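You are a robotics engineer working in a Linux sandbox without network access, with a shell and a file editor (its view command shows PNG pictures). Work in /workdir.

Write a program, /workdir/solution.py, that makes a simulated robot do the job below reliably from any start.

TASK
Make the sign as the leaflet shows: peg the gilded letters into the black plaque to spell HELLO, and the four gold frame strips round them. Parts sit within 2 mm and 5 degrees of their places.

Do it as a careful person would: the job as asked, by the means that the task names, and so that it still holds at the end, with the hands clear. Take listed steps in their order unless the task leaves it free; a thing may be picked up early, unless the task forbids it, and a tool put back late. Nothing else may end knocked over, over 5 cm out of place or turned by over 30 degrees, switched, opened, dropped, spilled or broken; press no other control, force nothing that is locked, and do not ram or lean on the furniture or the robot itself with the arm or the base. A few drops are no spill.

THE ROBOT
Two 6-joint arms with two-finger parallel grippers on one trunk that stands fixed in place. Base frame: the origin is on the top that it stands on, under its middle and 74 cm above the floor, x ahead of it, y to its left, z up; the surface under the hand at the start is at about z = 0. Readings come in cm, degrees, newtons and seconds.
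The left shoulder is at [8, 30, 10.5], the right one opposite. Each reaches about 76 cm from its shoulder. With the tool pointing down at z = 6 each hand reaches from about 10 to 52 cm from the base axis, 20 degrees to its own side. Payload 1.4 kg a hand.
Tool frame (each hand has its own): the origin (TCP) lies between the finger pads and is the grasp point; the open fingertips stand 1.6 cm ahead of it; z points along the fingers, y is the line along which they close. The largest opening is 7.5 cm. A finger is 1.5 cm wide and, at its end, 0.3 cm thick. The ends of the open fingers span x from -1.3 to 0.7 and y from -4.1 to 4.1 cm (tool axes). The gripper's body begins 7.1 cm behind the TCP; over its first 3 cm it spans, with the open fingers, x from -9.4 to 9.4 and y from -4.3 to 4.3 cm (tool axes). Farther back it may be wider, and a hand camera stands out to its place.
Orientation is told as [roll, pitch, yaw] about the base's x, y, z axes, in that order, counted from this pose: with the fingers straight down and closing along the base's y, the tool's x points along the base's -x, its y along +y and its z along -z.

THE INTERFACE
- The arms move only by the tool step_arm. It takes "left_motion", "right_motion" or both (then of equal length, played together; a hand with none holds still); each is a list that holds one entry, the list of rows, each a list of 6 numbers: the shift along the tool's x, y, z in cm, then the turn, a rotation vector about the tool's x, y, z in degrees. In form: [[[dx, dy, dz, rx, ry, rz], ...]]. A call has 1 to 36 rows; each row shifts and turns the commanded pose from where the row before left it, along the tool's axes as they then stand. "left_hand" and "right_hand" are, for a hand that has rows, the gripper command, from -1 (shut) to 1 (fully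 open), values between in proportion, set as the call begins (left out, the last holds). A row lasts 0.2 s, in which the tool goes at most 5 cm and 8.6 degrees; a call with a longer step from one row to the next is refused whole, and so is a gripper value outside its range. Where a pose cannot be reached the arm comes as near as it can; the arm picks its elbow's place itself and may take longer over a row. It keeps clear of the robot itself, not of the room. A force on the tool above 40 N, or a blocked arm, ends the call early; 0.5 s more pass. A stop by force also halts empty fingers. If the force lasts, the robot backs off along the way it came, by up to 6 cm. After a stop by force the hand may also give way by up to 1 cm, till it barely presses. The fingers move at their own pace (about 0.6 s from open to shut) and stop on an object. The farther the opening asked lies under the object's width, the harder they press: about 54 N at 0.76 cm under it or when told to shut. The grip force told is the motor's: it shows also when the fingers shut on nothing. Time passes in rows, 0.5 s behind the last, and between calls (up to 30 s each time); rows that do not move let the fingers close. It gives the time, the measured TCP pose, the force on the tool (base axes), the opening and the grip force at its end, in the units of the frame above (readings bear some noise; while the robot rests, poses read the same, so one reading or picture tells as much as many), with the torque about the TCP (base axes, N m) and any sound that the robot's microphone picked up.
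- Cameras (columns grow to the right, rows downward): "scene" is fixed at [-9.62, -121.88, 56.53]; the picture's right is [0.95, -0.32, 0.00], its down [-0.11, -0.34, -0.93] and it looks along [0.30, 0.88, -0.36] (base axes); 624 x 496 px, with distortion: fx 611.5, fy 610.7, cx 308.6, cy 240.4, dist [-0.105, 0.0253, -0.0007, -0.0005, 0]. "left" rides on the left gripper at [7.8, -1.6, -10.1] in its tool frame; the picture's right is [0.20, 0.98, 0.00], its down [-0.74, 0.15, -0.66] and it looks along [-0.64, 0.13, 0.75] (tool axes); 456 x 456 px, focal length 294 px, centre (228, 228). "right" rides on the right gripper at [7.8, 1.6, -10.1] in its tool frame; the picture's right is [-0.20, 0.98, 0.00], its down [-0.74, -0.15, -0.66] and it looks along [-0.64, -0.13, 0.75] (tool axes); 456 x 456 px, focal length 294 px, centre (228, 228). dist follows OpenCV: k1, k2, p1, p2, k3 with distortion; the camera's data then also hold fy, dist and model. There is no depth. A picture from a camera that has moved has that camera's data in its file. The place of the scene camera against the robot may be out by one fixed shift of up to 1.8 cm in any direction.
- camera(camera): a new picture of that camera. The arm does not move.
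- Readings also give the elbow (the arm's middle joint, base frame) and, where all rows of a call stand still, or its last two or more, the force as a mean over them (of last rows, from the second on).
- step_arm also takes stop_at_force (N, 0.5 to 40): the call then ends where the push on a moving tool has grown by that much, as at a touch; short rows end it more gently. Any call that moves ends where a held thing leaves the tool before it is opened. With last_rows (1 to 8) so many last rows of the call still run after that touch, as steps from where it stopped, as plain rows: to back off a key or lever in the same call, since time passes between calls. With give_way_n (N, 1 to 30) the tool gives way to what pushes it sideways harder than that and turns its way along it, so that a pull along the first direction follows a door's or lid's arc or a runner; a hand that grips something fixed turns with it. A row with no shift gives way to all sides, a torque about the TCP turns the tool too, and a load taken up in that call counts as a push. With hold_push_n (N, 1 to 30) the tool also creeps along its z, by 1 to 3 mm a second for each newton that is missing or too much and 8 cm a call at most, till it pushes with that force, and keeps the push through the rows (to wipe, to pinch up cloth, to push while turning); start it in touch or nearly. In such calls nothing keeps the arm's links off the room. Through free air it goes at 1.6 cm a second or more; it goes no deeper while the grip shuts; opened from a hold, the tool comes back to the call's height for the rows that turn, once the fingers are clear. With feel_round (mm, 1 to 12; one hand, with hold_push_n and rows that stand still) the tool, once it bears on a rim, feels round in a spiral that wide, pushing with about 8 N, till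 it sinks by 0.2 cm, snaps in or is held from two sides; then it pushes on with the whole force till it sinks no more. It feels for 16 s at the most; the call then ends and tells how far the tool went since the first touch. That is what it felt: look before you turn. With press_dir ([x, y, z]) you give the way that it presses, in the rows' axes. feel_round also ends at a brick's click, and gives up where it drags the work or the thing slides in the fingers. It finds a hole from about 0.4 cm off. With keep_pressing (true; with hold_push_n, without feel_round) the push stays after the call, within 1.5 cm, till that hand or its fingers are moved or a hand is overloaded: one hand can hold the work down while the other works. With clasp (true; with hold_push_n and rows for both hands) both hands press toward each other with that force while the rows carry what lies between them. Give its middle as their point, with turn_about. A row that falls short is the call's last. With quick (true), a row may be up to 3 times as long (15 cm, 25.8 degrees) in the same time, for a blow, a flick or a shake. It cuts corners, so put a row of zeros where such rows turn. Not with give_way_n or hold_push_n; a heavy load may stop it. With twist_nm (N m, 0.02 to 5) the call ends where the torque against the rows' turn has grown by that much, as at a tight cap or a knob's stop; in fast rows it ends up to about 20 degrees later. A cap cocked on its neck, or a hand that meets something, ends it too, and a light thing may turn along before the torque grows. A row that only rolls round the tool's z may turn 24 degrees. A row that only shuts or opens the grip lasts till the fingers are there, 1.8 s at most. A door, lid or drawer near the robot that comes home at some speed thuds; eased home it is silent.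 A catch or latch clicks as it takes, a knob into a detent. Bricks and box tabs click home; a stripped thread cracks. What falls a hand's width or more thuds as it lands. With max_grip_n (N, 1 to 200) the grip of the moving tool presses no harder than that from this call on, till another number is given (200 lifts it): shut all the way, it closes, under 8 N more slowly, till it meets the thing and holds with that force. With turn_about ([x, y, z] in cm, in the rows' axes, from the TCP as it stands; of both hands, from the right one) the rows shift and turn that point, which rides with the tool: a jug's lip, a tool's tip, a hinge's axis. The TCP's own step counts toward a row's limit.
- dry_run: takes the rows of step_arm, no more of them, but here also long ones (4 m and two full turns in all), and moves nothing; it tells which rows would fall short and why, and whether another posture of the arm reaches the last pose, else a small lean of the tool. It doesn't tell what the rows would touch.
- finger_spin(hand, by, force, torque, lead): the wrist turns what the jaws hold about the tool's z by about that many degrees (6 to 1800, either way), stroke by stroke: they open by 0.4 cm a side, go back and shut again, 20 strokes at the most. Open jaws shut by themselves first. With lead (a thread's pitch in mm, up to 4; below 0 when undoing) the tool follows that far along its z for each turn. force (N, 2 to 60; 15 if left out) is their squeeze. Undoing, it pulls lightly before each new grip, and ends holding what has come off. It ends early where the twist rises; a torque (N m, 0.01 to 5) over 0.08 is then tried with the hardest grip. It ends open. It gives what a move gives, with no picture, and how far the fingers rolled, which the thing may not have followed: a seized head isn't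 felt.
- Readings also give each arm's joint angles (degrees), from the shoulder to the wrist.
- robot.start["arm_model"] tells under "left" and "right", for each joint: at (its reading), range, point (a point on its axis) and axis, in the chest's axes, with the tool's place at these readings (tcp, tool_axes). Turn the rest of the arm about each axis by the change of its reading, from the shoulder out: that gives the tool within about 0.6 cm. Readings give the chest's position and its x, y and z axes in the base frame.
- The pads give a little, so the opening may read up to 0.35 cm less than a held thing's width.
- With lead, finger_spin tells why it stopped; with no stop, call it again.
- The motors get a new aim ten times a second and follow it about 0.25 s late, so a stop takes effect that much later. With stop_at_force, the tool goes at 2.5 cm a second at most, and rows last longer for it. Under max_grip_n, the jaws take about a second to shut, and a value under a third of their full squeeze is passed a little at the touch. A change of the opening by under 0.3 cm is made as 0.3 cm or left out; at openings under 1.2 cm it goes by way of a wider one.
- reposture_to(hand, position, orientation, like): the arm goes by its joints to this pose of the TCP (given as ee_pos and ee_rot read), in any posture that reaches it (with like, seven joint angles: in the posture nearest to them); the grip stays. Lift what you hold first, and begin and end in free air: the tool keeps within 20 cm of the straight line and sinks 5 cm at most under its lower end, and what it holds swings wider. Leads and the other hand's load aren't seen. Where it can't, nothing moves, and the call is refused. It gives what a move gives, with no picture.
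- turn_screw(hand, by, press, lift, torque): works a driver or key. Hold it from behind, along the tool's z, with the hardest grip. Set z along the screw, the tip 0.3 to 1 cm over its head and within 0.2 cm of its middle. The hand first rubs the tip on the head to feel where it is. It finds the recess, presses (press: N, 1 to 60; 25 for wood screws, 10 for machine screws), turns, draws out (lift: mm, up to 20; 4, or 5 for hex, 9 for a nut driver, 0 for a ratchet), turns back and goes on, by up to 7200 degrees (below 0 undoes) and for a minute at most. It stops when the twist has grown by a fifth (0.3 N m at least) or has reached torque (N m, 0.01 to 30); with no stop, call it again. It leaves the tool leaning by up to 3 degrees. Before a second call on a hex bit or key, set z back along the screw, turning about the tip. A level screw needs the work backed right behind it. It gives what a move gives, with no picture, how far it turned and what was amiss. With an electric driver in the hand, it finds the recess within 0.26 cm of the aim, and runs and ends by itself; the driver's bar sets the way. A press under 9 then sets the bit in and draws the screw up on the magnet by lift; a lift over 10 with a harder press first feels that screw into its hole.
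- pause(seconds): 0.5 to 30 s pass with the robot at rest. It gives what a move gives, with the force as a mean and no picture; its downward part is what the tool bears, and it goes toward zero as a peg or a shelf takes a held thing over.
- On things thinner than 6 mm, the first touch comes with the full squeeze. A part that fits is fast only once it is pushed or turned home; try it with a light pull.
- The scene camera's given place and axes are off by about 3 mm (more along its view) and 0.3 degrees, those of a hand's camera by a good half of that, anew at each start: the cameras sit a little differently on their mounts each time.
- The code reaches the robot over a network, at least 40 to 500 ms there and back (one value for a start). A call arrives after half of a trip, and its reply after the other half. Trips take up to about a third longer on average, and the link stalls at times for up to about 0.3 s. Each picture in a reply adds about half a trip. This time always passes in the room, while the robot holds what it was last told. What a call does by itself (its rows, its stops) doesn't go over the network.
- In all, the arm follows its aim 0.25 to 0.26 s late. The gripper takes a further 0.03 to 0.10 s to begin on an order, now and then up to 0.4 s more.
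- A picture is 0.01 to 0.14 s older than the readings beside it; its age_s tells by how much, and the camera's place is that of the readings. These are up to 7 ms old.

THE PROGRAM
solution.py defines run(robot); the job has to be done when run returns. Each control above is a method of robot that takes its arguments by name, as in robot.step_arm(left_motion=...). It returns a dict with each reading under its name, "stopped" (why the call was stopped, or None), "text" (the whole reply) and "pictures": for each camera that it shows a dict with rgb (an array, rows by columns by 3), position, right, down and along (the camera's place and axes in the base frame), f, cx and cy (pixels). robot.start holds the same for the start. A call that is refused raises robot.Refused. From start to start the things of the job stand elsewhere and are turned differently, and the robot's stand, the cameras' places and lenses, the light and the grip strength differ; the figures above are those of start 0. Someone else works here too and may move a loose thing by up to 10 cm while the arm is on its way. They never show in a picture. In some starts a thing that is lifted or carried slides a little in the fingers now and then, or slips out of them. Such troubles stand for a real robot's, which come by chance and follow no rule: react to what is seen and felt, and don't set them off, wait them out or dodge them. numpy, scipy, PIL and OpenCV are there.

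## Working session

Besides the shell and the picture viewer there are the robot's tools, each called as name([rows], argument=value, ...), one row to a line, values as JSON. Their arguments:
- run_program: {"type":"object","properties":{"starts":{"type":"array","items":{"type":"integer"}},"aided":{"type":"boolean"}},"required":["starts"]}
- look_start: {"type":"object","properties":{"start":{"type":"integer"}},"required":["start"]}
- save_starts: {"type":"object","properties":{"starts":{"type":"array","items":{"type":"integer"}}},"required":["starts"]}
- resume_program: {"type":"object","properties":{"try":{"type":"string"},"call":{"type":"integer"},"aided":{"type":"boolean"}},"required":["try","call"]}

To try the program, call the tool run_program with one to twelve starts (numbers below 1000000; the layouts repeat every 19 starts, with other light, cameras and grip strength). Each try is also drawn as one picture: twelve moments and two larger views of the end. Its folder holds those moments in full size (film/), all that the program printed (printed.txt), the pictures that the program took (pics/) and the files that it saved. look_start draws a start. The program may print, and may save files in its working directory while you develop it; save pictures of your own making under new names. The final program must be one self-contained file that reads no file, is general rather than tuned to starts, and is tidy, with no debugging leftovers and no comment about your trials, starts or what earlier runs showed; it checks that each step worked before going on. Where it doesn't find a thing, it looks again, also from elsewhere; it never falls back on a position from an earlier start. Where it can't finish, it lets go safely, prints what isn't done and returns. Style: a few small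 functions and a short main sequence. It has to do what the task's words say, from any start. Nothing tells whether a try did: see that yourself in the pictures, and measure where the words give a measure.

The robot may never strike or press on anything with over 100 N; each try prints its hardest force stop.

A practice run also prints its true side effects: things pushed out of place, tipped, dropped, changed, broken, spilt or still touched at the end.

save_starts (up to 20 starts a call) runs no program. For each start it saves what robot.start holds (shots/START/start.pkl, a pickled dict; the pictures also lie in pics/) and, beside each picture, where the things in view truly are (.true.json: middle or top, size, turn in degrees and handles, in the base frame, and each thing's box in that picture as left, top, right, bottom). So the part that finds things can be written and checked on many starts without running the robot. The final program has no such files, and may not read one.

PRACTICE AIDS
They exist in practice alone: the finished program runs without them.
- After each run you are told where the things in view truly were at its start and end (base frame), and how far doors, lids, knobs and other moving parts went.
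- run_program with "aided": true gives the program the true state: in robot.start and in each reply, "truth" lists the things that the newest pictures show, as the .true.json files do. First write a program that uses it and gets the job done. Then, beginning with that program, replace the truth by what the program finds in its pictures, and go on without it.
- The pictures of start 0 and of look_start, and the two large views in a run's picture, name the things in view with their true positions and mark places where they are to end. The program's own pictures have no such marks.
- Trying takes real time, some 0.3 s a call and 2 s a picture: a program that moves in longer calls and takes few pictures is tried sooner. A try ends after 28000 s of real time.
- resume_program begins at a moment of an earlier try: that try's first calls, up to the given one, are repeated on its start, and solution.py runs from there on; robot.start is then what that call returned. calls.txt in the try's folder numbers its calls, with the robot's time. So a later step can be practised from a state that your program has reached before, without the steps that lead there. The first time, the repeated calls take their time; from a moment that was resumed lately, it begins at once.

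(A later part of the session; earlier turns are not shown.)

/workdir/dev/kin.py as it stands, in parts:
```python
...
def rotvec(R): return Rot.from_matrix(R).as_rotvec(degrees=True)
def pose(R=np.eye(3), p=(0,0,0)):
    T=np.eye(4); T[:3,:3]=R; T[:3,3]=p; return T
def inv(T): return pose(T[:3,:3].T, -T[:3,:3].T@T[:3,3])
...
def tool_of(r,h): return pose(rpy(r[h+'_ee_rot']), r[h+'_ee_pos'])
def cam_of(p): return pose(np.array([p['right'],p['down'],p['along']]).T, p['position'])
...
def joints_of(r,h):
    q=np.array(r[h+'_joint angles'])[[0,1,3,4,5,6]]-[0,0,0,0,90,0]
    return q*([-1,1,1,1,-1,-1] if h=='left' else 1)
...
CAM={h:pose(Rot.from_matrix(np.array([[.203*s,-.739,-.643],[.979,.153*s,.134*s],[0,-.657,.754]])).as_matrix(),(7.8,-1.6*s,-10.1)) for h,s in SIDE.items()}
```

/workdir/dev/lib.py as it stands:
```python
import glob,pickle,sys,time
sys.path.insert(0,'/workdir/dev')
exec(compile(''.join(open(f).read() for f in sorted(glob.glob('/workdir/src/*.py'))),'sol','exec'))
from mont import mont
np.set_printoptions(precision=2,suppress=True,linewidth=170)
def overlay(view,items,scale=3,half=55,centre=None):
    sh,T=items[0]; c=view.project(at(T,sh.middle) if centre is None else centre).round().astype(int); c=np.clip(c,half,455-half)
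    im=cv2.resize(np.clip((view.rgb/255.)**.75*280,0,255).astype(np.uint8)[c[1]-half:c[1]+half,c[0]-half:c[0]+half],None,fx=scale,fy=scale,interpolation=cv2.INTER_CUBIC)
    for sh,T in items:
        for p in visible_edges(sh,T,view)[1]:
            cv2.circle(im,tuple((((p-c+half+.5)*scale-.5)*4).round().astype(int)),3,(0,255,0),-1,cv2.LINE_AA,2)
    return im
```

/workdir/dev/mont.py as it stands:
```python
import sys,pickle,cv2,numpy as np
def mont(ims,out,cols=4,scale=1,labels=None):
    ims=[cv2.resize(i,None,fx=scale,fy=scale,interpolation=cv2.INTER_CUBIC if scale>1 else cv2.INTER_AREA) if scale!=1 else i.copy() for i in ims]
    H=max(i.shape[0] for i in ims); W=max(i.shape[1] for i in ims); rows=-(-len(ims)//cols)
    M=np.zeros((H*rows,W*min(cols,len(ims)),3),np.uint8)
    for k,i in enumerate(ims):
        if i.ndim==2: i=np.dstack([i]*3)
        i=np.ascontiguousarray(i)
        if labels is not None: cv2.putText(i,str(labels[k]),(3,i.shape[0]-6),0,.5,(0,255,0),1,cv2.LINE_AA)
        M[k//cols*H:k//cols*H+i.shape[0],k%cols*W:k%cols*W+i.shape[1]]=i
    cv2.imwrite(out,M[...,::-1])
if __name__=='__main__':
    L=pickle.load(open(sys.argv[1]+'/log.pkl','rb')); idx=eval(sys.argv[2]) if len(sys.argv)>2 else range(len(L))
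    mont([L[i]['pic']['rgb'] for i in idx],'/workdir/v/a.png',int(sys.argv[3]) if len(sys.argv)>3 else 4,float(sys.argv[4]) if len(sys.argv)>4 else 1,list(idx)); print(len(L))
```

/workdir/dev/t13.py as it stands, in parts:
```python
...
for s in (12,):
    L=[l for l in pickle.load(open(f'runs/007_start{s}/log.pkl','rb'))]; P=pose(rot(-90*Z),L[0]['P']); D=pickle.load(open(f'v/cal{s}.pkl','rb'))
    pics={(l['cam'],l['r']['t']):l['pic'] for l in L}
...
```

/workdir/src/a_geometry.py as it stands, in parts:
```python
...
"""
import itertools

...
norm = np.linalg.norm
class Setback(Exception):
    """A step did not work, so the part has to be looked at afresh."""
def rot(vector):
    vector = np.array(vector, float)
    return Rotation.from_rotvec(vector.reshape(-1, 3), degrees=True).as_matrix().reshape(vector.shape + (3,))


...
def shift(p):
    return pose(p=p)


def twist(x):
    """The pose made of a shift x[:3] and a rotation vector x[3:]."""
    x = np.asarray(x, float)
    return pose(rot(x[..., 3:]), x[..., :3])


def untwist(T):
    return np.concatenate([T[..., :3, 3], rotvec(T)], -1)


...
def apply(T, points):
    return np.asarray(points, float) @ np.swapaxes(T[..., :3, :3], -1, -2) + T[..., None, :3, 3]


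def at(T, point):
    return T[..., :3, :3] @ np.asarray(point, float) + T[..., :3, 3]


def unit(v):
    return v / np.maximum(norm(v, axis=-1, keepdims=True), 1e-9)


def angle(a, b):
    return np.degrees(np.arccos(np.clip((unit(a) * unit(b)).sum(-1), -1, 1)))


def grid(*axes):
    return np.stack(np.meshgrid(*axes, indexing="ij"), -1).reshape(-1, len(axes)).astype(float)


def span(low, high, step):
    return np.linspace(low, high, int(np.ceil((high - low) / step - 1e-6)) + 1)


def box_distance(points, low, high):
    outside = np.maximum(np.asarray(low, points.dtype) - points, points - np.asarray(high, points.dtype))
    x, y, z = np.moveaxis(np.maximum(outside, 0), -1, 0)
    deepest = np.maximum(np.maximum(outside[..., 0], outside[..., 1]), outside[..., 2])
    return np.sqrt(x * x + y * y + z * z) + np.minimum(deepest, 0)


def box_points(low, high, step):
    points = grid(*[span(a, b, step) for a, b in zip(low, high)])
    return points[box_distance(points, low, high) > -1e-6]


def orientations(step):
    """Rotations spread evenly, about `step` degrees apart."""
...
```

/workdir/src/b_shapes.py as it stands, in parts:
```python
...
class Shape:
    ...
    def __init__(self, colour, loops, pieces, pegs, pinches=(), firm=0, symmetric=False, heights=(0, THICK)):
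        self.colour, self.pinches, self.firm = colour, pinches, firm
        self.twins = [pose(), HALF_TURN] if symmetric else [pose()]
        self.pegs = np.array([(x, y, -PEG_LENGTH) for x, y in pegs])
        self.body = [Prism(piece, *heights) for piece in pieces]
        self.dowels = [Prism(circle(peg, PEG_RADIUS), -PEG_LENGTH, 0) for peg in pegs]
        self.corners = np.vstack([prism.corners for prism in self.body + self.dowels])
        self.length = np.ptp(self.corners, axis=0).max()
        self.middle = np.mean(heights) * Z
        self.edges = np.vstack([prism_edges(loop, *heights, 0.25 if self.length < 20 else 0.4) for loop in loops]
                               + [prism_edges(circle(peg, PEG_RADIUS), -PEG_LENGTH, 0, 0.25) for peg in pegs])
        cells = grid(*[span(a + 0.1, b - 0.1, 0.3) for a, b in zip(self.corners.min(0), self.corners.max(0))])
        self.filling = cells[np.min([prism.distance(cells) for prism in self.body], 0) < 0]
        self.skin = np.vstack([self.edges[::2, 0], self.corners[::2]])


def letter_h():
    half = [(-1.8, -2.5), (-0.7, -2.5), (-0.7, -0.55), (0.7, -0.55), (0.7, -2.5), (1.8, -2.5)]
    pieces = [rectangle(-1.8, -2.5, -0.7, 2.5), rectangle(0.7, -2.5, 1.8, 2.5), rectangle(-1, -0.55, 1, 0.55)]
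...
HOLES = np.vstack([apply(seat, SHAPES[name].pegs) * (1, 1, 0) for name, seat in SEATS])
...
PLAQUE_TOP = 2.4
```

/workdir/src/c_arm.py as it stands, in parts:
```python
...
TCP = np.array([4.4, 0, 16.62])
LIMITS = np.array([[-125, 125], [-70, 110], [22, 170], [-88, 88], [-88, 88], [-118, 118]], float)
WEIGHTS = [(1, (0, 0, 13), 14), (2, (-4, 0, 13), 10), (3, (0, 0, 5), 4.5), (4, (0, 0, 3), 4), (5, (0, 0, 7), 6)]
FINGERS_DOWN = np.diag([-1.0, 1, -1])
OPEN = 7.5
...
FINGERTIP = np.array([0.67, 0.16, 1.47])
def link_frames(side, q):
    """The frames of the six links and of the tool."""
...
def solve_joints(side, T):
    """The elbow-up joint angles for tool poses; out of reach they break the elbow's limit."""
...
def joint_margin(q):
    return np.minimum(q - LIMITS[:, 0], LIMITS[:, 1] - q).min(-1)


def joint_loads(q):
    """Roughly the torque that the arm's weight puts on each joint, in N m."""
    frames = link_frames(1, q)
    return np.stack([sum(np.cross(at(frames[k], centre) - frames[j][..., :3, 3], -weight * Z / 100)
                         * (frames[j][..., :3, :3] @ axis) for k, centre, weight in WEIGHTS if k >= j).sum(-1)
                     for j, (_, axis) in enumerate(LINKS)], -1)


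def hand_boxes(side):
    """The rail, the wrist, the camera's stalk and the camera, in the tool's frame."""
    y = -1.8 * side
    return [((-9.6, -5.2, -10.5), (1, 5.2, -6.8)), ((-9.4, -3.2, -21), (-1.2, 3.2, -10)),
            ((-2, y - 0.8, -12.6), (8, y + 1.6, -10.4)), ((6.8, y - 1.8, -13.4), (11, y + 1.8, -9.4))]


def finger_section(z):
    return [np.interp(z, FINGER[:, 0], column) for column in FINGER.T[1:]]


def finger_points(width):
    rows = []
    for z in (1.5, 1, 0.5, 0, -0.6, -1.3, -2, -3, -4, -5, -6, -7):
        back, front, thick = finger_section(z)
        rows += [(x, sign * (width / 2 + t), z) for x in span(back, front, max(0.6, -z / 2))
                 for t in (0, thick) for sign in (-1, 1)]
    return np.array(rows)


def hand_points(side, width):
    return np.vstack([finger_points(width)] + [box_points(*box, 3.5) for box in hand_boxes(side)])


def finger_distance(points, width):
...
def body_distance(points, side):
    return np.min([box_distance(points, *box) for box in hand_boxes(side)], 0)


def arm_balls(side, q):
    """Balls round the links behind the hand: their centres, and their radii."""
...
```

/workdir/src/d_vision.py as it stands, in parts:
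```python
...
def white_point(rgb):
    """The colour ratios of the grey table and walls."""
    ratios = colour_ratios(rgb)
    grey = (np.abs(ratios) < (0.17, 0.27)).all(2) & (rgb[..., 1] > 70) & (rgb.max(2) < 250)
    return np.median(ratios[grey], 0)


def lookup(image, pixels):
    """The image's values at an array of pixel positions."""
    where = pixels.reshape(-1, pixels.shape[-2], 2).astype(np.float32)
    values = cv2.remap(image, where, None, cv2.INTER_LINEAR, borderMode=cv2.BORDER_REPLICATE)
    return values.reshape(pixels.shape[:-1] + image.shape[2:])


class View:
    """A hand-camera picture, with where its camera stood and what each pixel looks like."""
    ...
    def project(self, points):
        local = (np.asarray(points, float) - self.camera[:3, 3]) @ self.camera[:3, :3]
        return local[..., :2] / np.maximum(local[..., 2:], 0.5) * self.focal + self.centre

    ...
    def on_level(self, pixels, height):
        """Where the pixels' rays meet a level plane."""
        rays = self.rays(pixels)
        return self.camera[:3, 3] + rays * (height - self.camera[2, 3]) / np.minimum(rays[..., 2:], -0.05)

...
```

```bash
cd /workdir && cat > dev/t14.py <<'E'
exec(open('/workdir/dev/lib.py').read())
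import kin
for s in (9,12,16):
  L=pickle.load(open(f'runs/007_start{s}/log.pkl','rb'))
  for h,side in (('left',1),('right',-1)):
    d=[l for l in L if l['cam']==h and l['tag']=='plaque']
    C=np.array([solve_joints(side,l['cmd'][h]) for l in d]); Q=np.array([solve_joints(side,kin.tool_of(l['r'],h)) for l in d])
    S=np.sign(C[1:]-C[:-1]); E=(C-Q)[1:]; G=joint_loads(Q[1:]); big=np.abs(C[1:]-C[:-1])>3
    o=[]
    for j in range(6):
        m=big[:,j]; A=np.c_[S[m,j],G[m,j],np.ones(m.sum())]; x=np.linalg.lstsq(A,E[m,j],rcond=1e-3)[0]
        o.append(f"[{x[0]:.2f} {x[1]:.2f} {x[2]:.2f} r{(A@x-E[m,j]).std():.2f}]")
    print(s,h[0],*o)
print(np.c_[(C[1:]-C[:-1]).round(0),E][:14])
print(d[0]['r'])
E
python dev/t14.py
```

```text
9 l [0.08 0.00 -0.01 r0.15] [0.10 0.09 -0.47 r0.20] [0.15 0.46 -2.79 r0.27] [0.48 -0.17 0.26 r0.24] [0.62 -0.48 0.04 r0.14] [0.56 0.00 -0.01 r0.23]
9 r [0.02 0.00 -0.06 r0.14] [0.15 0.03 -0.06 r0.16] [0.13 0.48 -2.75 r0.29] [0.39 -0.47 0.26 r0.25] [0.64 -0.15 -0.11 r0.18] [0.56 -0.00 -0.15 r0.22]
12 l [0.07 0.00 -0.00 r0.10] [0.15 0.04 -0.22 r0.13] [0.10 0.15 -0.91 r0.16] [0.36 -0.38 0.20 r0.17] [0.42 -0.68 -0.06 r0.13] [0.59 0.00 -0.00 r0.14]
12 r [0.06 0.00 -0.08 r0.08] [0.20 -0.00 0.17 r0.19] [0.17 0.08 -0.68 r0.21] [0.43 -0.36 0.31 r0.12] [0.67 -0.13 -0.17 r0.14] [0.66 0.00 -0.21 r0.18]
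16 l [0.01 0.00 0.01 r0.12] [0.15 -0.01 0.03 r0.16] [0.17 -0.22 1.28 r0.25] [0.58 0.31 -0.21 r0.22] [0.57 -0.06 -0.00 r0.13] [0.57 -0.00 0.05 r0.18]
16 r [0.07 0.00 0.00 r0.15] [0.13 0.01 -0.00 r0.14] [0.10 0.16 -0.90 r0.28] [0.46 -0.19 0.07 r0.26] [0.70 -0.01 -0.03 r0.12] [0.50 0.00 -0.12 r0.16]
[[  2.     0.   -16.    21.     0.    -8.     0.08  -0.25   0.36   0.33   0.58  -0.68]
 [-55.     1.    24.   -14.   -54.    45.     0.    -0.25   0.14  -0.18  -0.85   0.18]
 [ 19.    15.   -24.    11.    18.    66.     0.09   0.08  -0.     0.1    0.57   0.6 ]
 [ -6.    -6.     9.    -4.    -9.    12.     0.14   0.02  -0.26  -0.18  -0.75   0.36]
 [  4.    -9.    23.   -28.     7.   -29.     0.24   0.05  -0.    -0.72   0.7   -0.34]
 [ -9.    19.   -24.    27.   -13.   -42.     0.2    0.35  -0.17   0.34  -0.7   -0.59]
 [  8.   -17.    24.   -32.     4.    16.     0.06  -0.14   0.27  -0.82   0.86   0.68]
 [ 29.    22.   -53.    41.    34.   -34.     0.28   0.13  -0.19   0.44   0.71  -0.44]
 [ 15.   -37.    57.   -50.    12.   -34.     0.14  -0.14   0.05  -0.61   0.79  -0.54]
 [-18.    25.   -40.    42.   -11.    39.     0.06   0.45  -0.82   0.95  -0.58   0.54]
 [  3.     1.   -10.    10.     5.    23.     0.23   0.11  -0.15   0.41   0.74   0.5 ]
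 [ -8.    -8.    10.    -3.    -4.    28.    -0.16  -0.02  -0.06  -0.3   -0.6    0.35]
 [-17.   -27.    45.   -30.   -14.    34.    -0.28  -0.2    0.32  -0.6   -0.8    0.37]
 [  6.    21.   -17.    -2.    -2.   -72.    -0.02   0.28  -0.32  -0.1   -0.69  -0.8 ]]
{'stopped': None, 't': 107.7, 'left_ee_pos': [17.91, 52.19, 12.91], 'left_ee_rot': [0.3, -0.3, 79.6], 'left_force': [-1.3, -1.9, -1.9], 'left_moment': [0.06, 0.03, -0.04], 'left_grip_width': 7.49, 'left_grasp_force': 0.0, 'left_joint angles': [-64.2, 4.5, 0.0, 99.0, 76.3, 90.4, 15.4], 'left_elbow': [7.79, 33.68, 36.79], 'right_ee_pos': [22.26, -5.49, 13.85], 'right_ee_rot': [-12.9, -13.0, 85.5], 'right_force': [-0.8, -1.7, 0.1], 'right_moment': [0.03, 0.1, 0.0], 'right_grip_width': 7.49, 'right_grasp_force': 0.0, 'right_joint angles': [63.7, -2.1, 0.0, 104.0, 61.3, 97.2, -21.5], 'right_elbow': [6.49, -29.09, 36.9], 'chest position': [-0.02, 0.0, 10.5], 'chest axes': [[1.0, 0.0, 0.0], [0.0, 1.0, 0.0], [0.0, 0.0, 1.0]], 'truth': [{'name': 'gilded letter', 'centre': [45.3, -27.3, 1.5], 'size': [3.6, 5.0, 2.2], 'yaw': -173.0, 'tilt': 37, 'foot_top_z': [-0.6, 3.7]}, {'name': 'gilded letter', 'centre': [39.4, 32.9, 2.3], 'size': [3.6, 5.0, 2.2], 'yaw': -171.0, 'tilt': 19, 'foot_top_z': [0.3, 4.2]}, {'name': 'gilded letter', 'centre': [26.3, 39.9, 1.1], 'size': [3.6, 5.0, 2.2], 'yaw': 14.0, 'tilt': 17, 'foot_top_z': [-0.8, 3.0]}, {'name': 'gilded letter', 'centre': [14.6, 17.7, 1.1], 'size': [3.6, 5.0, 2.2], 'yaw': 68.0, 'tilt': 17, 'foot_top_z': [-0.8, 3.0]}, {'name': 'gilded letter', 'centre': [14.6, 2.0, 1.1], 'size': [3.6, 5.0, 2.2], 'yaw': 40.0, 'tilt': 18, 'foot_top_z': [-0.8, 3.1]}, {'name': 'long frame strip', 'centre': [37.3, -2.7, 2.4], 'size': [29.9, 1.2, 2.2], 'yaw': 92.0, 'tilt': 0, 'foot_top_z': [1.3, 3.5]},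 {'name': 'long frame strip', 'centre': [40.5, 0.0, 2.4], 'size': [29.9, 1.2, 2.2], 'yaw': 90.0, 'tilt': 0, 'foot_top_z': [1.3, 3.5]}, {'name': 'short frame strip', 'centre': [29.3, -18.2, 2.2], 'size': [11.1, 1.2, 2.2], 'yaw': 0.0, 'tilt': 0, 'foot_top_z': [1.1, 3.3]}, {'name': 'short frame strip', 'centre': [25.6, -32.6, 2.2], 'size': [11.1, 1.2, 2.2], 'yaw': 13.0, 'tilt': 0, 'foot_top_z': [1.1, 3.3]}, {'name': 'black sign plaque', 'centre': [25.1, 0.0, 1.8], 'size': [30.0, 11.2, 1.3], 'yaw': -90.0, 'tilt': 0, 'foot_top_z': [1.1, 2.4]}, {'name': 'sign project board', 'centre': [30.7, 0.0, 1.1], 'size': [72.0, 26.0, 2.1], 'yaw': -90.0, 'tilt': 0, 'foot_top_z': [0.0, 2.1]}, {'name': 'sign leaflet', 'centre': [55.5, 2.1, 13.3], 'size': [42.0, 19.3, 26.5], 'yaw': -91.0, 'tilt': 0, 'foot_top_z': [0.0, 26.5]}], 'arm_model': {'left': {'at': [0.26, 24.8, 0.0, 73.09, 81.62, 89.47, 0.7], 'range': [[-148.0, 173.0], [-88.0, 118.0], [0.0, 0.0], [2.0, 175.0], [-88.0, 88.0], [2.0, 178.0], [-118.0, 118.0]], 'point': [[6.0, 30.0, -4.09], [8.0, 29.99, 0.0], [8.0, 29.99, 0.0], [19.07, 29.94, 23.97], [44.17, 29.82, 26.55], [48.18, 29.81, 19.18], [44.26, 29.79, 15.62]], 'axis': [[0.0, 0.0, -1.0], [0.0046, 1.0, 0.0], [0.0, 0.0, 0.0], [0.0046, 1.0, 0.0], [0.0046, 1.0, 0.0], [1.0, -0.0046, 0.0086], [-0.0086, 0.0094, 0.9999]], 'slides': [False, False, False, False, False, False, False], 'tcp': [39.97, 29.64, 2.48], 'tool_axes': [[-0.9999, -0.0077, -0.0085], [-0.0076, 0.9999, -0.0094], [0.0086, -0.0094, -0.9999]]}, 'right': {'at': [0.22, 24.83, 0.0, 72.89, 81.88, 89.46, 0.66], 'range': [[-148.0, 173.0], [-88.0, 118.0], [0.0, 0.0], [2.0, 175.0], [-88.0, 88.0], [2.0, 178.0], [-118.0, 118.0]], 'point': [[6.0, -30.0, -4.09], [8.0, -29.99, 0.0], [8.0, -29.99, 0.0], [19.08, -29.95, 23.96], [44.17, -29.85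, 26.62], [48.17, -29.84, 19.25], [44.24, -29.82, 15.69]], 'axis': [[0.0, 0.0, 1.0], [-0.0039, 1.0, 0.0], [0.0, 0.0, 0.0], [-0.0039, 1.0, 0.0], [-0.0039, 1.0, 0.0], [-1.0, -0.0039, -0.007], [0.007, 0.0094, -0.9999]], 'slides': [False, False, False, False, False, False, False], 'tcp': [39.94, -29.66, 2.56], 'tool_axes': [[-0.9999, 0.0077, -0.0069], [0.0076, 0.9999, 0.0095], [0.007, 0.0094, -0.9999]]}}, 'left_mean force': [-0.97, -2.05, -1.16], 'right_mean force': [-0.99, -1.1, 0.02], "left joints allow a turn about the tool's z of": [140.0, -100.0], "right joints allow a turn about the tool's z of": [150.0, -100.0]}
```

```bash
cd /workdir && df -h . | tail -1; ls runs/007_start9/pics | head -6; du -sh runs/*; cat runs/007_start9/pics/$(ls runs/007_start9/pics | grep json | grep -v true | sed -n 8p); head -12 runs/007_start9/calls.txt | cut -c1-200; cat > dev/t15.py <<'E'
exec(open('/workdir/dev/lib.py').read())
import kin
np.set_printoptions(precision=3)
for s in (0,1,2,5,22,1000):
    d=pickle.load(open(f'shots/{s}/start.pkl','rb'))
    print(s,[ (untwist(inv(kin.CAM[h])@inv(kin.tool_of(d,h))@kin.cam_of(d['pictures'][h])),d['pictures'][h]['f']) for h in ('left','right')])
L=pickle.load(open('runs/007_start9/log.pkl','rb'))
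E=np.array([untwist(inv(kin.CAM[l['cam']])@inv(kin.tool_of(l['r'],l['cam']))@kin.cam_of(l['pic'])) for l in L if l['cam']=='left']); print(E.mean(0),E.std(0),np.abs(E).max(0))
print({k:v for k,v in L[20]['pic'].items() if k!='rgb'})
E
python dev/t15.py
```

```text
/dev/vda        252G  1.8G   80G   3% /
000_left.json
000_left.png
000_right.json
000_right.png
000_scene.json
000_scene.png
1.1M	runs/002_start3
5.7M	runs/003_start3
31M	runs/005_start3
66M	runs/006_start3
61M	runs/007_start12
62M	runs/007_start16
61M	runs/007_start9
{"position": [18.08, 44.0, 23.16], "right": [-0.9997, -0.0257, -0.0003], "down": [-0.0196, 0.7554, 0.6549], "along": [-0.0167, 0.6547, -0.7557], "f": 294.1, "cx": 228.0, "cy": 228.0, "age_s": 0.086}1 3.0 s step_arm
2 6.0 s step_arm
3 7.3 s step_arm
4 7.4 s camera
5 8.9 s step_arm
6 9.0 s camera
7 10.6 s step_arm
8 10.7 s camera
9 12.3 s step_arm
10 12.3 s camera
11 13.7 s step_arm
12 13.9 s camera
0 [(array([-0.092,  0.022,  0.099, -0.067,  0.13 , -0.048]), 294.1), (array([ 0.044,  0.038,  0.024, -0.002,  0.133, -0.023]), 294.1)]
1 [(array([-0.042, -0.075, -0.019,  0.075, -0.094,  0.076]), 294.1), (array([ 0.   ,  0.057, -0.008,  0.085, -0.01 ,  0.084]), 294.1)]
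2 [(array([ 0.002,  0.036,  0.075,  0.026, -0.023, -0.01 ]), 294.1), (array([ 0.03 ,  0.065, -0.   ,  0.049,  0.05 ,  0.025]), 294.1)]
5 [(array([-0.08 ,  0.036,  0.088,  0.037,  0.012, -0.058]), 294.1), (array([0.011, 0.056, 0.017, 0.023, 0.011, 0.024]), 294.1)]
22 [(array([-0.099,  0.02 ,  0.106, -0.046, -0.068,  0.056]), 294.1), (array([ 0.053,  0.05 ,  0.03 , -0.042,  0.019,  0.021]), 294.1)]
1000 [(array([-0.093, -0.001,  0.039, -0.008, -0.068,  0.116]), 294.1), (array([0.012, 0.049, 0.029, 0.034, 0.048, 0.123]), 294.1)]
[ 0.002  0.011  0.031 -0.024 -0.028  0.058] [0.044 0.039 0.035 0.084 0.077 0.089] [0.093 0.104 0.096 0.185 0.161 0.189]
{'position': array([30.99, 17.03, 22.12]), 'right': array([ 0.994,  0.07 , -0.089]), 'down': array([ 0.113, -0.528,  0.842]), 'along': array([ 0.011, -0.846, -0.533]), 'f': 294.1, 'cx': 228.0, 'cy': 228.0, 'age_s': 0.085}
```

```bash
cd /workdir && cat > dev/t16.py <<'E'
exec(open('/workdir/dev/lib.py').read())
import kin
np.set_printoptions(precision=3)
for s in (9,12,16):
  L=pickle.load(open(f'runs/007_start{s}/log.pkl','rb')); D=pickle.load(open(f'v/cal{s}.pkl','rb')); byt={l['r']['t']:l for l in L}
  for h,side in (('left',1),('right',-1)):
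    d=[x for x in D if x[0]['cam']==h]; ls=[byt[x[0]['r']['t']] for x in d]
    C=np.array([x[1] for x in d])
    def on(T): return pose(Rotation.from_matrix(T[:3,:3]).as_matrix(),T[:3,3])
    Qs={'ee':np.array([solve_joints(side,kin.tool_of(l['r'],h)) for l in ls]),'cam':np.array([solve_joints(side,on(kin.cam_of(l['pic']))@inv(kin.CAM[h])) for l in ls]),'jt':np.array([kin.joints_of(l['r'],h) for l in ls])}
    Qs['mean']=(Qs['ee']+Qs['cam']+Qs['jt'])/3
    print(s,h,'ee-jt',(Qs['ee']-Qs['jt']).std(0),'cam-jt',(Qs['cam']-Qs['jt']).std(0),(Qs['ee']-Qs['jt']).mean(0))
    for k,Q in Qs.items():
        G=joint_loads(Q)
        def res(x):
            T=twist(x[:6])@link_frames(side,Q+x[6:12]+G*np.r_[0,x[12:16],0])[-1]@kin.CAM[h]@twist(x[16:22])
            E=inv(T)@C; P=np.array([0,-10,24.])
            return np.r_[(np.c_[(at(E,P)-P)/.05,rotvec(E)/.2]).ravel(),x/np.r_[[.7]*3,[.5]*3,[2]*6,[.5]*4,[.15]*3,[.2]*3]]
        o=least_squares(res,np.zeros(22),loss='soft_l1'); r=o.fun[:6*len(d)].reshape(-1,6)*np.repeat([.05,.2],3)
        print('   ',k,np.sqrt((r**2).mean(0)))
E
python dev/t16.py
```

```text
9 left ee-jt [0.035 0.045 0.052 0.056 0.047 0.045] cam-jt [0.062 0.075 0.142 0.071 0.054 0.057] [ 0.002  0.002  0.031 -0.032 -0.001  0.   ]
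    ee [0.063 0.048 0.042 0.098 0.134 0.095]
    cam [0.068 0.053 0.044 0.106 0.155 0.093]
    jt [0.065 0.057 0.044 0.102 0.154 0.086]
    mean [0.063 0.051 0.042 0.099 0.145 0.089]
9 right ee-jt [0.035 0.053 0.066 0.053 0.037 0.055] cam-jt [0.046 0.049 0.084 0.063 0.075 0.043] [-0.001 -0.003  0.022 -0.04   0.004  0.02 ]
    ee [0.041 0.049 0.033 0.113 0.117 0.113]
    cam [0.04  0.05  0.035 0.106 0.126 0.125]
    jt [0.048 0.048 0.032 0.118 0.12  0.121]
    mean [0.039 0.047 0.031 0.11  0.118 0.117]
12 left ee-jt [0.035 0.035 0.06  0.065 0.045 0.047] cam-jt [0.045 0.075 0.118 0.097 0.041 0.067] [-0.009  0.004  0.028 -0.005 -0.009 -0.008]
    ee [0.047 0.039 0.039 0.105 0.1   0.122]
    cam [0.047 0.041 0.037 0.111 0.102 0.138]
    jt [0.052 0.047 0.034 0.1   0.102 0.136]
    mean [0.047 0.041 0.036 0.103 0.097 0.13 ]
12 right ee-jt [0.036 0.037 0.04  0.045 0.04  0.051] cam-jt [0.038 0.049 0.079 0.044 0.043 0.043] [ 0.002 -0.008  0.02  -0.027 -0.013  0.02 ]
    ee [0.051 0.056 0.041 0.154 0.163 0.16 ]
    cam [0.046 0.055 0.037 0.159 0.162 0.163]
    jt [0.058 0.063 0.037 0.158 0.146 0.173]
    mean [0.05  0.057 0.037 0.156 0.155 0.163]
16 left ee-jt [0.028 0.045 0.042 0.047 0.037 0.043] cam-jt [0.058 0.079 0.08  0.079 0.049 0.061] [-0.005 -0.019  0.029 -0.048  0.008 -0.004]
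    ee [0.058 0.044 0.03  0.091 0.122 0.098]
    cam [0.049 0.05  0.035 0.093 0.13  0.102]
    jt [0.064 0.058 0.035 0.099 0.138 0.105]
    mean [0.055 0.049 0.032 0.092 0.128 0.1  ]
16 right ee-jt [0.038 0.042 0.045 0.055 0.032 0.055] cam-jt [0.05  0.07  0.089 0.068 0.042 0.049] [ 0.015 -0.014 -0.009  0.002  0.003  0.003]
    ee [0.056 0.059 0.039 0.144 0.134 0.145]
    cam [0.051 0.064 0.043 0.158 0.124 0.146]
    jt [0.059 0.071 0.04  0.165 0.134 0.139]
    mean [0.053 0.064 0.038 0.154 0.128 0.142]
```

```bash
cd /workdir
cat > src/e_robot.py <<'E'
# ------------------------------------------------------------------------------------------- robot

FRICTION = np.array([0.06, 0.15, 0.14, 0.45, 0.6, 0.57])
# How far an arm may differ from its drawing: base pose, joint zeros, sag per N m and camera mount.
DOUBT = np.repeat([0.7, 0.5, 2, 0.5, 0.15, 0.2], [3, 3, 6, 4, 3, 3])


def between(start, goal, count):
    """Poses along the straight way from one pose to another, without the first."""
    parts = np.arange(1, count + 1)[:, None] / count
    return pose(start[:3, :3] @ rot(parts * rotvec(inv(start) @ goal)), start[:3, 3] + parts * (goal - start)[:3, 3])


class Arm:
    """One arm: what its motors read, where that truly puts the hand, and its moves."""

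    def __init__(self, robot, name, side):
        self.robot, self.name, self.side = robot, name, side
        self.errors, self.load, self.grip = np.zeros(len(DOUBT)), None, 1.0
        self.read(robot.start)
        self.command = self.joints
        picture = robot.start["pictures"][name]
        axes = np.transpose([picture[key] for key in ("right", "down", "along")])
        self.mount = inv(self.tool()) @ pose(rot(rotvec(axes)), picture["position"])
        self.white = white_point(picture["rgb"])

    def read(self, reply):
        turn = Rotation.from_euler("xyz", reply[self.name + "_ee_rot"], degrees=True).as_matrix()
        self.joints = solve_joints(self.side, pose(turn @ FINGERS_DOWN, reply[self.name + "_ee_pos"]))
        self.width, self.squeeze = reply[self.name + "_grip_width"], reply[self.name + "_grasp_force"]
        self.force = np.array(reply[self.name + "_force"])

    def slack(self, q):
        return self.errors[6:12] + joint_loads(q) * np.r_[0, self.errors[12:16], 0]

    def tool(self, q=None):
        """The tool's true pose at these joint readings, or at the present ones."""
        q = self.joints if q is None else q
        return twist(self.errors[:6]) @ link_frames(self.side, q + self.slack(q))[-1]

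    def camera(self):
        """The camera's true pose in the tool's frame."""
        return self.mount @ twist(self.errors[16:])

    def joints_for(self, T):
        """The joint readings at which the tool truly has this pose."""
        q = solve_joints(self.side, inv(twist(self.errors[:6])) @ T)
        return q - self.slack(q - self.slack(q))

    def look(self):
        picture, tool = self.robot.camera(camera=self.name)["pictures"][self.name], self.tool()
        return View(picture, tool @ self.camera(), tool, self.width, self.white)

    def play(self, path, **options):
        """Commands a row for each joint position; returns why the move was cut short, if it was."""
        tools = link_frames(self.side, np.vstack([self.command, path]))[-1]
        rows = untwist(inv(tools[:-1]) @ tools[1:])
        for k in range(0, len(rows), 36):
            reply = self.robot.step_arm(**{self.name + "_motion": [rows[k:k + 36].tolist()]}, **options)
            self.read(reply)
            if reply["stopped"]:
                self.command = self.joints
                return reply["stopped"]
        self.command = path[-1]

    def sweep(self, corners):
        """Moves through joint positions, at a pace that suits the load."""
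        corners = np.vstack([self.command] + corners)
        fine = np.vstack([np.linspace(a, b, 100, endpoint=False) for a, b in zip(corners, corners[1:])] + [corners[-1]])
        tools = link_frames(self.side, fine)[-1]
        steps = untwist(inv(tools[:-1]) @ tools[1:])
        rows = np.max([norm(steps[:, :3], axis=1) / 4, norm(steps[:, 3:], axis=1) / 7.5,
                       np.abs(np.diff(fine, axis=0)).max(1) / 9], 0) * (1.3 if self.load else 1)
        clock = np.r_[0, np.cumsum(rows)]
        count = int(clock[-1]) + 2
        ticks = np.r_[np.arange(count - 1) + 0.5, count - 1, count - 1] * clock[-1] / (count - 1)
        return self.play(np.transpose([np.interp(ticks, clock, column) for column in fine.T]))

    def glide(self, goal, step=1.0, **options):
        """Moves the tool in a straight line, leading each joint by its friction."""
        gap = untwist(inv(self.tool()) @ goal)
        count = int(max(norm(gap[:3]), norm(gap[3:]) / 4) / step) + 1
        path = self.joints_for(between(self.tool(), goal, count))
        leads = [self.command - self.joints]
        for change in np.diff(np.vstack([self.joints, path]), axis=0):
            way = np.sign(change)
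            lead = way * np.clip(way * leads[-1], 0.8 * FRICTION, FRICTION + 0.6)
            leads.append(np.where(np.abs(change) > 0.06 / count, lead, leads[-1]))
        return self.play((path + leads[1:])[np.r_[:count, -1]], **options)

    def settle(self, goal, points=((0, 0, 0), (3, 0, 0), (0, 3, 0)), tolerance=0.06):
        """Nudges the tool until these points of it are where the goal has them."""
        for _ in range(6):
            if norm(apply(self.tool(), points) - apply(goal, points), axis=1).max() < tolerance:
                break
            self.glide(goal)

    def open_to(self, width, **options):
        self.grip = float(np.clip(2 * width / OPEN - 1, -1, 1))
        return self.play([self.command], **{self.name + "_hand": self.grip}, **options)

    def distance(self, points):
        """How far points are from this arm and what it holds."""
        local = apply(inv(self.tool()), points.reshape(-1, 3)).astype(np.float32)
        centres, radii = arm_balls(self.side, self.joints + self.slack(self.joints))
        gaps = [norm(local - at(inv(self.tool()), centre).astype(np.float32), axis=1) - radius
                for centre, radius in zip(centres, radii)]
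        gaps += [body_distance(local, self.side), finger_distance(local, self.width)]
        if self.load:
            gaps.append(self.load.shape.distance(apply(inv(self.load.in_hand), local)))
        return np.min(gaps, 0).reshape(points.shape[:-1])


E
cat > src/f_room.py <<'E'
# -------------------------------------------------------------------------------------------- room

RANDOM = np.random.default_rng(0)
LOOKS = orientations(14)
HEADROOM = 7.0
# The project board with its blocks and rails, in the plaque's frame, and the plaque itself.
BOARD = [((-36, -7.4, -3), (36, 18.6, -1.3)), ((-34, -3, -3), (-20.8, 13.5, -0.3)),
         ((19.5, -3.9, -3), (25.5, 3.1, -0.3)), ((-8.4, 9, -3), (-7.6, 17, -0.3)), ((7.6, 9, -3), (8.4, 17, -0.3)),
         ((21, 7.25, -3), (30, 8.15, -0.3)), ((21, 14.25, -3), (30, 15.15, -0.3)), ((-15, -5.6, -3), (15, 5.6, 0))]
LEAFLET = ((0, -21.5, 0), (20, 21.5, 31))
LEAFLET_LEAN = 29


def boxes_distance(points, T, boxes):
    local = apply(inv(T), points.reshape(-1, 3)).astype(np.float32)
    return np.min([box_distance(local, *box) for box in boxes], 0).reshape(points.shape[:-1])


class Cell:
    """The two arms and what is known of the things round them."""

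    def __init__(self, robot):
        self.arms = [Arm(robot, "left", 1), Arm(robot, "right", -1)]
        self.plaque = self.leaflet = None
        self.parts = []

    def other(self, arm):
        return self.arms[arm is self.arms[0]]

    def tall_distance(self, points):
        """How far points are from the trunk and the leaflet, or from where the latter may stand."""
        trunk = boxes_distance(points, pose(), [((-30, -5, 0), (5, 5, 90))])
        if self.leaflet is None:
            return np.minimum(trunk, 0.9 * (44 + 0.5 * points[..., 2] - points[..., 0]))
        return np.minimum(trunk, boxes_distance(points, self.leaflet, [LEAFLET]))

    def ground_distance(self, points):
        return np.minimum(points[..., 2], boxes_distance(points, self.plaque, BOARD))

    def air_gap(self, arm, q, alone=False):
        """The clearance of the arm and its load on their way over the parts, at each joint position."""
        points = hand_points(arm.side, OPEN, 1.5)
        if arm.load:
            points = np.vstack([points, apply(arm.load.in_hand, arm.load.shape.skin[::4])])
        centres, radii = arm_balls(arm.side, q + arm.errors[6:12])
        points = np.concatenate([apply(arm.tool(q), points), centres[:, 5:]], 1)
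        gaps = np.minimum(self.tall_distance(points), points[..., 2] - HEADROOM + 2)
        if not alone:
            gaps = np.minimum(gaps, self.other(arm).distance(points) - 1)
        gaps[:, 5 - len(radii):] -= radii[5:]
        own = norm(points[:, :5 - len(radii), None] - centres[:, None, :6], axis=3) - radii[:6]
        return np.minimum(np.minimum(gaps.min(1), own.min((1, 2))), joint_margin(q))


def route(cell, arm, goal):
    """The corners of a free way to a joint position, or None."""
    start = arm.joints
    need = min(2, cell.air_gap(arm, np.array([start, goal])).min() - 0.3)

    def free(a, b):
        path = np.linspace(a, b, int(np.abs(b - a).max() / 4) + 3)
        return all(cell.air_gap(arm, part).min() > need for part in (path[2::5], path))

    if free(start, goal):
        return [goal]
    reached = [[[start]], [[goal]]]
    for spread in np.linspace(10, 50, 150):
        via = start + (goal - start) * RANDOM.uniform() + RANDOM.normal(0, spread, 6)
        via = np.clip(via, LIMITS[:, 0] + 4, LIMITS[:, 1] - 4)
        if cell.air_gap(arm, via[None])[0] < 2:
            continue
        links = [next((way + [via] for way in ways[:5] if free(way[-1], via)), None) for ways in reached]
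        if all(links):
            return links[0][1:] + links[1][-2::-1]
        for ways, link in zip(reached, links):
            ways += [link] if link else []


def travel(cell, arm, goal):
    corners = route(cell, arm, goal)
    if corners is None:
        raise Setback("there is no free way for the arm")
    stopped = arm.sweep(corners)
    if stopped:
        raise Setback(stopped)


def park(cell, arm):
    """Takes the hand out to its own side, clear of the work."""
    goal = arm.joints_for(pose(rot(60 * arm.side * Z) @ rot(-25 * Y) @ FINGERS_DOWN, (17, 49 * arm.side, 22)))
    if np.abs(goal - arm.joints).max() > 8:
        travel(cell, arm, goal)


def viewpoints(arm, points, distance):
    """Joint positions from which the camera has the points in sight beyond the fingers, and its way of looking."""
    camera, ray = arm.camera(), unit(np.array([0, -0.43, 1]))
    turns = rot(RANDOM.normal(0, 20, 3)) @ LOOKS
    turns = turns[(turns @ camera[:3, :3] @ ray)[:, 2] < -0.45]
    stands = at(camera, np.zeros(3)) + camera[:3, :3] @ ray * distance * RANDOM.uniform(1, 1.2, (len(turns), 1))
    tools = pose(turns, np.mean(points, 0) - (turns @ stands[..., None])[..., 0])
    x, y, z = np.moveaxis(apply(inv(tools @ camera), points), -1, 0)
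    seen = ((np.abs(x / z) < 0.72) & (y / z > -0.73) & (y / z < -0.17)).all(1)
    q = arm.joints_for(tools[seen])
    keep = joint_margin(q) > 4
    return q[keep], (turns @ camera[:3, :3] @ ray)[seen][keep]


def look_from(cell, arm, options, costs):
    """Takes a picture from the cheapest of the joint positions that the arm can get to."""
    order = np.argsort(costs + 0.1 * np.abs(options - arm.joints).max(1))
    for k in range(0, len(order), 20):
        batch = options[order[k:k + 20]]
        for q in batch[cell.air_gap(arm, batch) > 2][:2]:
            corners = route(cell, arm, q)
            if corners and not arm.sweep(corners):
                return arm.look()
    raise Setback("there is no place to look from")


E
cat > src/g_calibration.py <<'E'
# ------------------------------------------------------------------------------------- calibration


def dark_spots(view):
    """The middles of the small dark patches on a dark ground."""
    grey = view.image.mean(2)
    ground = cv2.medianBlur(grey.astype(np.uint8), 21).astype(np.float32)
    depth = 1 - (cv2.GaussianBlur(grey, (0, 0), 0.7) + 3) / (ground + 3)
    _, _, stats, middles = cv2.connectedComponentsWithStats(((depth > 0.25) & (ground < 90)).astype(np.uint8))
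    round_ = (stats[:, 4] > 5) & (stats[:, 4] < 250) & (stats[:, 2:4].max(1) < 2.5 * stats[:, 2:4].min(1))
    return middles[round_ & (lookup(view.free, middles) > 0.99)]


def sight_plaque(view):
    """The plaque's pose as its holes show it, with the word running to the robot's right, or None."""
    spots = dark_spots(view)
    if not 11 < len(spots) < 80:
        return None
    places, best = view.on_level(spots, PLAQUE_TOP), (0, None)
    for turn in rot(np.arange(-180, 0, 2)[:, None] * Z):
        shifts = (places[:, None] - HOLES @ turn.T).astype(np.float32)
        misses = norm(shifts[:, 4:6, None, None].reshape(-1, 1, 1, 3) - shifts, axis=3).min(1)
        votes = np.maximum(1 - misses / 1.2, 0).sum(1)
        if votes.max() > best[0]:
            best = votes.max(), pose(turn, shifts[:, 4:6].reshape(-1, 3)[votes.argmax()])
    T = best[1]
    for reach in (12, 8, 5, 3, 1.5, 1):
        misses = norm(view.project(apply(T, HOLES))[:, None] - spots, axis=2)
        found = misses.min(1) < reach
        if found.sum() < (8 if reach > 2 else 13):
            return None
        holes, pixels = HOLES[found], spots[misses.argmin(1)[found]]
        T = T @ twist(least_squares(lambda x: (view.project(apply(T @ twist(x), holes)) - pixels).ravel(),
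                                    np.zeros(6), loss="soft_l1").x)
    return T if angle(T[:3, 2], Z) < 12 else None


def fingertip_pixel(grey, guess):
    """The top of the dark fingertip that shows near the guessed pixel."""
    left, top = np.round(guess).astype(int) - (18, 16)
    patch = cv2.resize(grey[top:top + 40, left:left + 36], None, fx=4, fy=4, interpolation=cv2.INTER_CUBIC)
    dark = patch < (np.percentile(patch, 5) + np.median(patch[:40])) / 2
    count, labels = cv2.connectedComponents(dark.astype(np.uint8))
    rows, columns = np.nonzero(labels == np.bincount(labels[-1], minlength=count + 1)[1:].argmax() + 1)
    if len(rows) < 100:
        return guess
    return np.array([columns[rows < rows[6] + 16].mean(), rows[6]]) / 4 - 0.375 + (left, top)


def fit_arms(cell, sightings):
    """Finds the errors of both arms, and the plaque's place, that make all pictures of it agree."""
    data, first = [], cell.plaque
    for arm in cell.arms:
        joints, views, plaques = zip(*sightings[arm])
        tips = FINGERTIP * [[1, -1, 1], [1, 1, 1]] + np.outer([-0.5, 0.5], arm.width * Y)
        grey = np.percentile([view.image.max(2) for view in views], 75, axis=0).astype(np.float32)
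        pixels = np.array([fingertip_pixel(grey, p) for p in views[0].project(apply(views[0].tool, tips))])
        data.append((arm, np.array(joints), np.array(plaques), tips, (pixels - views[0].centre) / views[0].focal))

    def misfits(x):
        cell.plaque = first @ twist(np.r_[x[:2], 0, 0, 0, x[2]])
        rows = []
        for (arm, joints, plaques, tips, rays), errors in zip(data, x[3:].reshape(2, -1)):
            arm.errors = errors
            off = untwist(inv(cell.plaque) @ arm.tool(joints) @ arm.camera() @ plaques)
            local = apply(inv(arm.camera()), tips)
            rows += [(off / (0.05, 0.05, 0.06, 0.25, 0.15, 0.12)).ravel(), errors / DOUBT,
                     (local[:, :2] / local[:, 2:] - rays).ravel() / 0.0012]
        return np.concatenate(rows)

    start = np.concatenate([np.zeros(3)] + [arm.errors for arm in cell.arms])
    rough = least_squares(misfits, start, max_nfev=4).x
    misfits(least_squares(misfits, rough, loss="soft_l1", f_scale=2, max_nfev=10).x)


def level(T):
    return pose(rot(np.degrees(np.arctan2(T[1, 0], T[0, 0])) * Z), (T[0, 3], T[1, 3], PLAQUE_TOP))


def find_plaque(cell, arm):
    for centre in grid([28, 20, 38], [0, 12, -12]):
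        area = grid([-7, 7], [-22, 22], [PLAQUE_TOP]) + np.r_[centre, 0]
        options, sights = viewpoints(arm, area, 38)
        found = sight_plaque(look_from(cell, arm, options, angle(sights, -Z)))
        if found is not None:
            return level(found)
    raise Setback("the plaque is nowhere to be seen")


def sight_plaque_often(cell, arm, count):
    """Pictures of the plaque from unlike postures: joints, view and the plaque in the camera's frame."""
    sightings, tried = [], [arm.joints]
    while len(sightings) < count:
        if len(tried) > 3 * count:
            raise Setback("the plaque's holes do not show")
        options, sights = viewpoints(arm, apply(cell.plaque, HOLES * 0.9), RANDOM.uniform(21, 30))
        novelty = norm(options[:, None] - np.array(tried), axis=2).min(1)
        view = look_from(cell, arm, options, 2 * np.maximum(angle(sights, -Z) - 45, 0) - 0.3 * novelty)
        tried.append(arm.joints)
        found = sight_plaque(view)
        if found is not None:
            sightings.append((arm.joints, view, inv(view.camera) @ found))
    return sightings


def calibrate(cell):
    sightings = {}
    for arm in cell.arms:
        park(cell, cell.other(arm))
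        if cell.plaque is None:
            cell.plaque = find_plaque(cell, arm)
        sightings[arm] = sight_plaque_often(cell, arm, 13)
    fit_arms(cell, sightings)


E
python - <<'E'
import re
p='/workdir/src/c_arm.py'; s=open(p).read()
s=s.replace('''def finger_points(width):
    rows = []
    for z in (1.5, 1, 0.5, 0, -0.6, -1.3, -2, -3, -4, -5, -6, -7):
        back, front, thick = finger_section(z)
        rows += [(x, sign * (width / 2 + t), z) for x in span(back, front, max(0.6, -z / 2))
                 for t in (0, thick) for sign in (-1, 1)]
    return np.array(rows)


def hand_points(side, width):
    return np.vstack([finger_points(width)] + [box_points(*box, 3.5) for box in hand_boxes(side)])
''','''def finger_points(width, coarse=1):
    rows = []
    for z in (1.5, 1, 0.5, 0, -0.6, -1.3, -2, -3, -4, -5, -6, -7)[::coarse]:
        back, front, thick = finger_section(z)
        rows += [(x, sign * (width / 2 + t), z) for x in span(back, front, coarse * max(0.6, -z / 2))
                 for t in (0, thick) for sign in (-1, 1)]
    return np.array(rows)


@functools.cache
def hand_points(side, width, coarse=1):
    boxes = [box_points(*box, 2.5 + coarse) for box in hand_boxes(side)]
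    return np.vstack([finger_points(width, coarse)] + boxes)
''').replace("LIMITS = np.array([[-125, 125], [-70, 110], [22, 170], [-88, 88], [-88, 88], [-118, 118]], float)","LIMITS = np.array([[-125, 125], [-70, 110], [22, 170], [-88, 88], [-80, 80], [-118, 118]], float)")
open(p,'w').write(s)
p='/workdir/src/a_geometry.py'; s=open(p).read(); s=s.replace('import itertools','import functools\nimport itertools'); open(p,'w').write(s)
p='/workdir/src/f_room.py'; s=open(p).read(); s=s.replace('hand_points(arm.side, OPEN, 1.5)','hand_points(arm.side, OPEN, 3)'); open(p,'w').write(s)
p='/workdir/src/b_shapes.py'; s=open(p).read(); s=s.replace('''        self.skin = np.vstack([self.edges[::2, 0], self.corners[::2]])
''','''        self.skin = np.vstack([self.edges[::2, 0], self.corners[::2]])

    def distance(self, points):
        return np.min([prism.distance(points) for prism in self.body + self.dowels], 0)
'''); open(p,'w').write(s)
E
cat > dev/hook.py <<'E'


# ---- development only
import pickle, time, traceback
np.set_printoptions(precision=2, suppress=True, linewidth=190)
_LOG = open('log.txt', 'w')
_T = [0.0, 0]
def log(*a): print(f'[{_T[1]} {_T[0]:.0f}]', *a, file=_LOG, flush=True)
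class Recorder:
    def __init__(s, robot):
        s.robot, s.start, s.Refused = robot, robot.start, robot.Refused
        s.file = open('rec.pkl', 'wb'); s.put('start', {}, robot.start); s.last = robot.start
    def put(s, name, kw, reply):
        reply = dict(reply)
        reply['pictures'] = {c: dict(p, rgb=cv2.imencode('.png', p['rgb'])[1]) for c, p in (reply.get('pictures') or {}).items()}
        pickle.dump((name, kw, reply), s.file); s.file.flush()
    def __getattr__(s, name):
        def call(**kw):
            try: reply = getattr(s.robot, name)(**kw)
            except s.Refused as e:
                s.put(name, kw, {'refused': str(e)}); log('REFUSED', name, e); raise
            s.put(name, kw, reply); _T[0] = reply.get('t', _T[0]); _T[1] += 1; s.last = reply
            if reply.get('stopped'): log('  stopped:', reply['stopped'])
            return reply
        return call
_run = run
def run(robot):
    t = time.process_time()
    try: _run(Recorder(robot))
    except Exception:
        log(traceback.format_exc()); print(traceback.format_exc()[-700:])
    log('cpu', round(time.process_time() - t))
E
cat > dev/build.sh <<'E'
#!/bin/bash
# dev/build.sh [experiment.py] : src/* + experiment + recorder -> solution.py
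cd /workdir; cat src/*.py "$@" dev/hook.py > solution.py; python -m py_compile solution.py && wc -l solution.py
E
chmod +x dev/build.sh
cat >> dev/lib.py <<'E'

def log(*a): print(*a)
def records(d):
    f=open(d+'/rec.pkl','rb'); out=[]
    while True:
        try: out.append(pickle.load(f))
        except EOFError: return out
def decoded(r):
    return dict(r,pictures={c:dict(p,rgb=cv2.imdecode(p['rgb'],1)) for c,p in r['pictures'].items()})
class Diverged(BaseException): pass
class Replay:
    class Refused(Exception): pass
    def __init__(s,d,stop=10**9): s.R=records(d); s.start=decoded(s.R[0][2]); s.k=0; s.stop=stop; s.last=s.start
    def __getattr__(s,name):
        def call(**kw):
            s.k+=1
            if s.k>=min(len(s.R),s.stop) or s.R[s.k][0]!=name: raise Diverged(s.k)
            r=s.R[s.k][2]
            if 'refused' in r: raise s.Refused(r['refused'])
            s.last=decoded(r); return s.last
        return call
E
cat > dev/x1.py <<'E'
def run(robot):
    cell = Cell(robot)
    global fit_arms
    f = fit_arms
    def fa(cell, S):
        t = time.time(); f(cell, S)
        for arm in cell.arms:
            j, v, p = zip(*S[arm])
            off = untwist(inv(cell.plaque) @ arm.tool(np.array(j)) @ arm.camera() @ np.array(p))
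            log(arm.name, 'rms', np.sqrt((off ** 2).mean(0)), arm.errors, time.time() - t)
    fit_arms = fa
    calibrate(cell)
    log(untwist(cell.plaque))
    pickle.dump(([a.errors for a in cell.arms], [a.mount for a in cell.arms], cell.plaque), open('cal.pkl', 'wb'))
    arm = cell.arms[1]
    c = cell.plaque[:3, 3]
    travel(cell, arm, arm.joints_for(pose(FINGERS_DOWN, c + (0, -9, 8))))
    def rep(tag, G): log(tag, untwist(inv(G) @ arm.tool()), 'lead', arm.command - arm.joints, 'F', arm.force)
    for k in range(8):
        G = pose(rot(RANDOM.normal(0, 1, 3)) @ FINGERS_DOWN, c + (0, -9, 3) + RANDOM.normal(0, .3, 3))
        for i in range(5):
            arm.glide(G); rep(i, G)
    arm.open_to(0)
    G = pose(FINGERS_DOWN, c + (0, -9, 2.5)); arm.glide(G); arm.settle(G); rep('hover', G)
    for f in (3, 6, 10):
        G2 = shift(-2.5 * Z) @ G
        arm.glide(G2, .2, stop_at_force=f); rep('touch', G); log(robot.last['text'])
        r = robot.dry_run(right_motion=[[[0, 0, -1, 0, 0, 0]]]); log(r['text'])
        r = robot.pause(seconds=1); arm.read(r); rep('pause', G)
        arm.glide(G); rep('up', G); arm.settle(G); rep('settled', G)
    arm.glide(shift(6 * Z) @ G); rep('up', shift(6 * Z) @ G)
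E
dev/build.sh dev/x1.py; sed -i 's/^def run(robot):\n    cell/XX/' dev/x1.py
cat > dev/fake.py <<'E'
# kinematic stand-in: replays nothing, only checks that code paths run
exec(open('/workdir/dev/lib.py').read())
d=pickle.load(open('shots/3/start.pkl','rb'))
class R: start=d
cell=Cell(R); arm=cell.arms[0]
t=time.time(); o,s=viewpoints(arm,grid([-7,7],[-22,22],[2.4])+[28,0,0],38); print(len(o),time.time()-t)
t=time.time(); g=cell.air_gap(arm,o); print((g>2).sum(),time.time()-t,len(hand_points(1,7.5,3)),len(hand_points(1,7.5,1)))
for arm in cell.arms:
    goal = arm.joints_for(pose(rot(60 * arm.side * Z) @ rot(-25 * Y) @ FINGERS_DOWN, (17, 49 * arm.side, 22))); print(goal,cell.air_gap(arm,np.array([goal,arm.joints])),route(cell,arm,goal))
L=pickle.load(open('runs/007_start9/log.pkl','rb')); import kin
for l in L[12:60:4]:
    v=View(l['pic'],kin.tool_of(l['r'],l['cam'])@kin.CAM[l['cam']],kin.tool_of(l['r'],l['cam']),7.5,np.zeros(2)); t=time.time(); T=sight_plaque(v); print(len(dark_spots(v)),None if T is None else untwist(T),round(time.time()-t,2))
E
python dev/fake.py
```

```text
919 solution.py
1 0.00450897216796875
1 0.013811588287353516 100 354
[ 59.92 -20.39  99.84  75.55  -0.03  -0.07] [7.01 3.17] [array([ 59.92, -20.39,  99.84,  75.55,  -0.03,  -0.07])]
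[-59.92 -20.39  99.84  75.55   0.03   0.07] [7.01 3.17] [array([-59.92, -20.39,  99.84,  75.55,   0.03,   0.07])]
23 [ 30.     0.6    1.8   -2.51   2.4  -86.36] 0.08
25 [ 30.08   0.6    1.89  -1.97   2.62 -86.28] 0.09
17 [ 29.93   1.     1.99  -1.35   3.06 -86.1 ] 0.06
17 None 0.05
21 None 0.07
21 [ 30.5    1.4    1.78  -1.25   1.72 -86.18] 0.08
20 None 0.07
27 None 0.1
21 None 0.07
16 None 0.05
24 None 0.08
21 None 0.07
```

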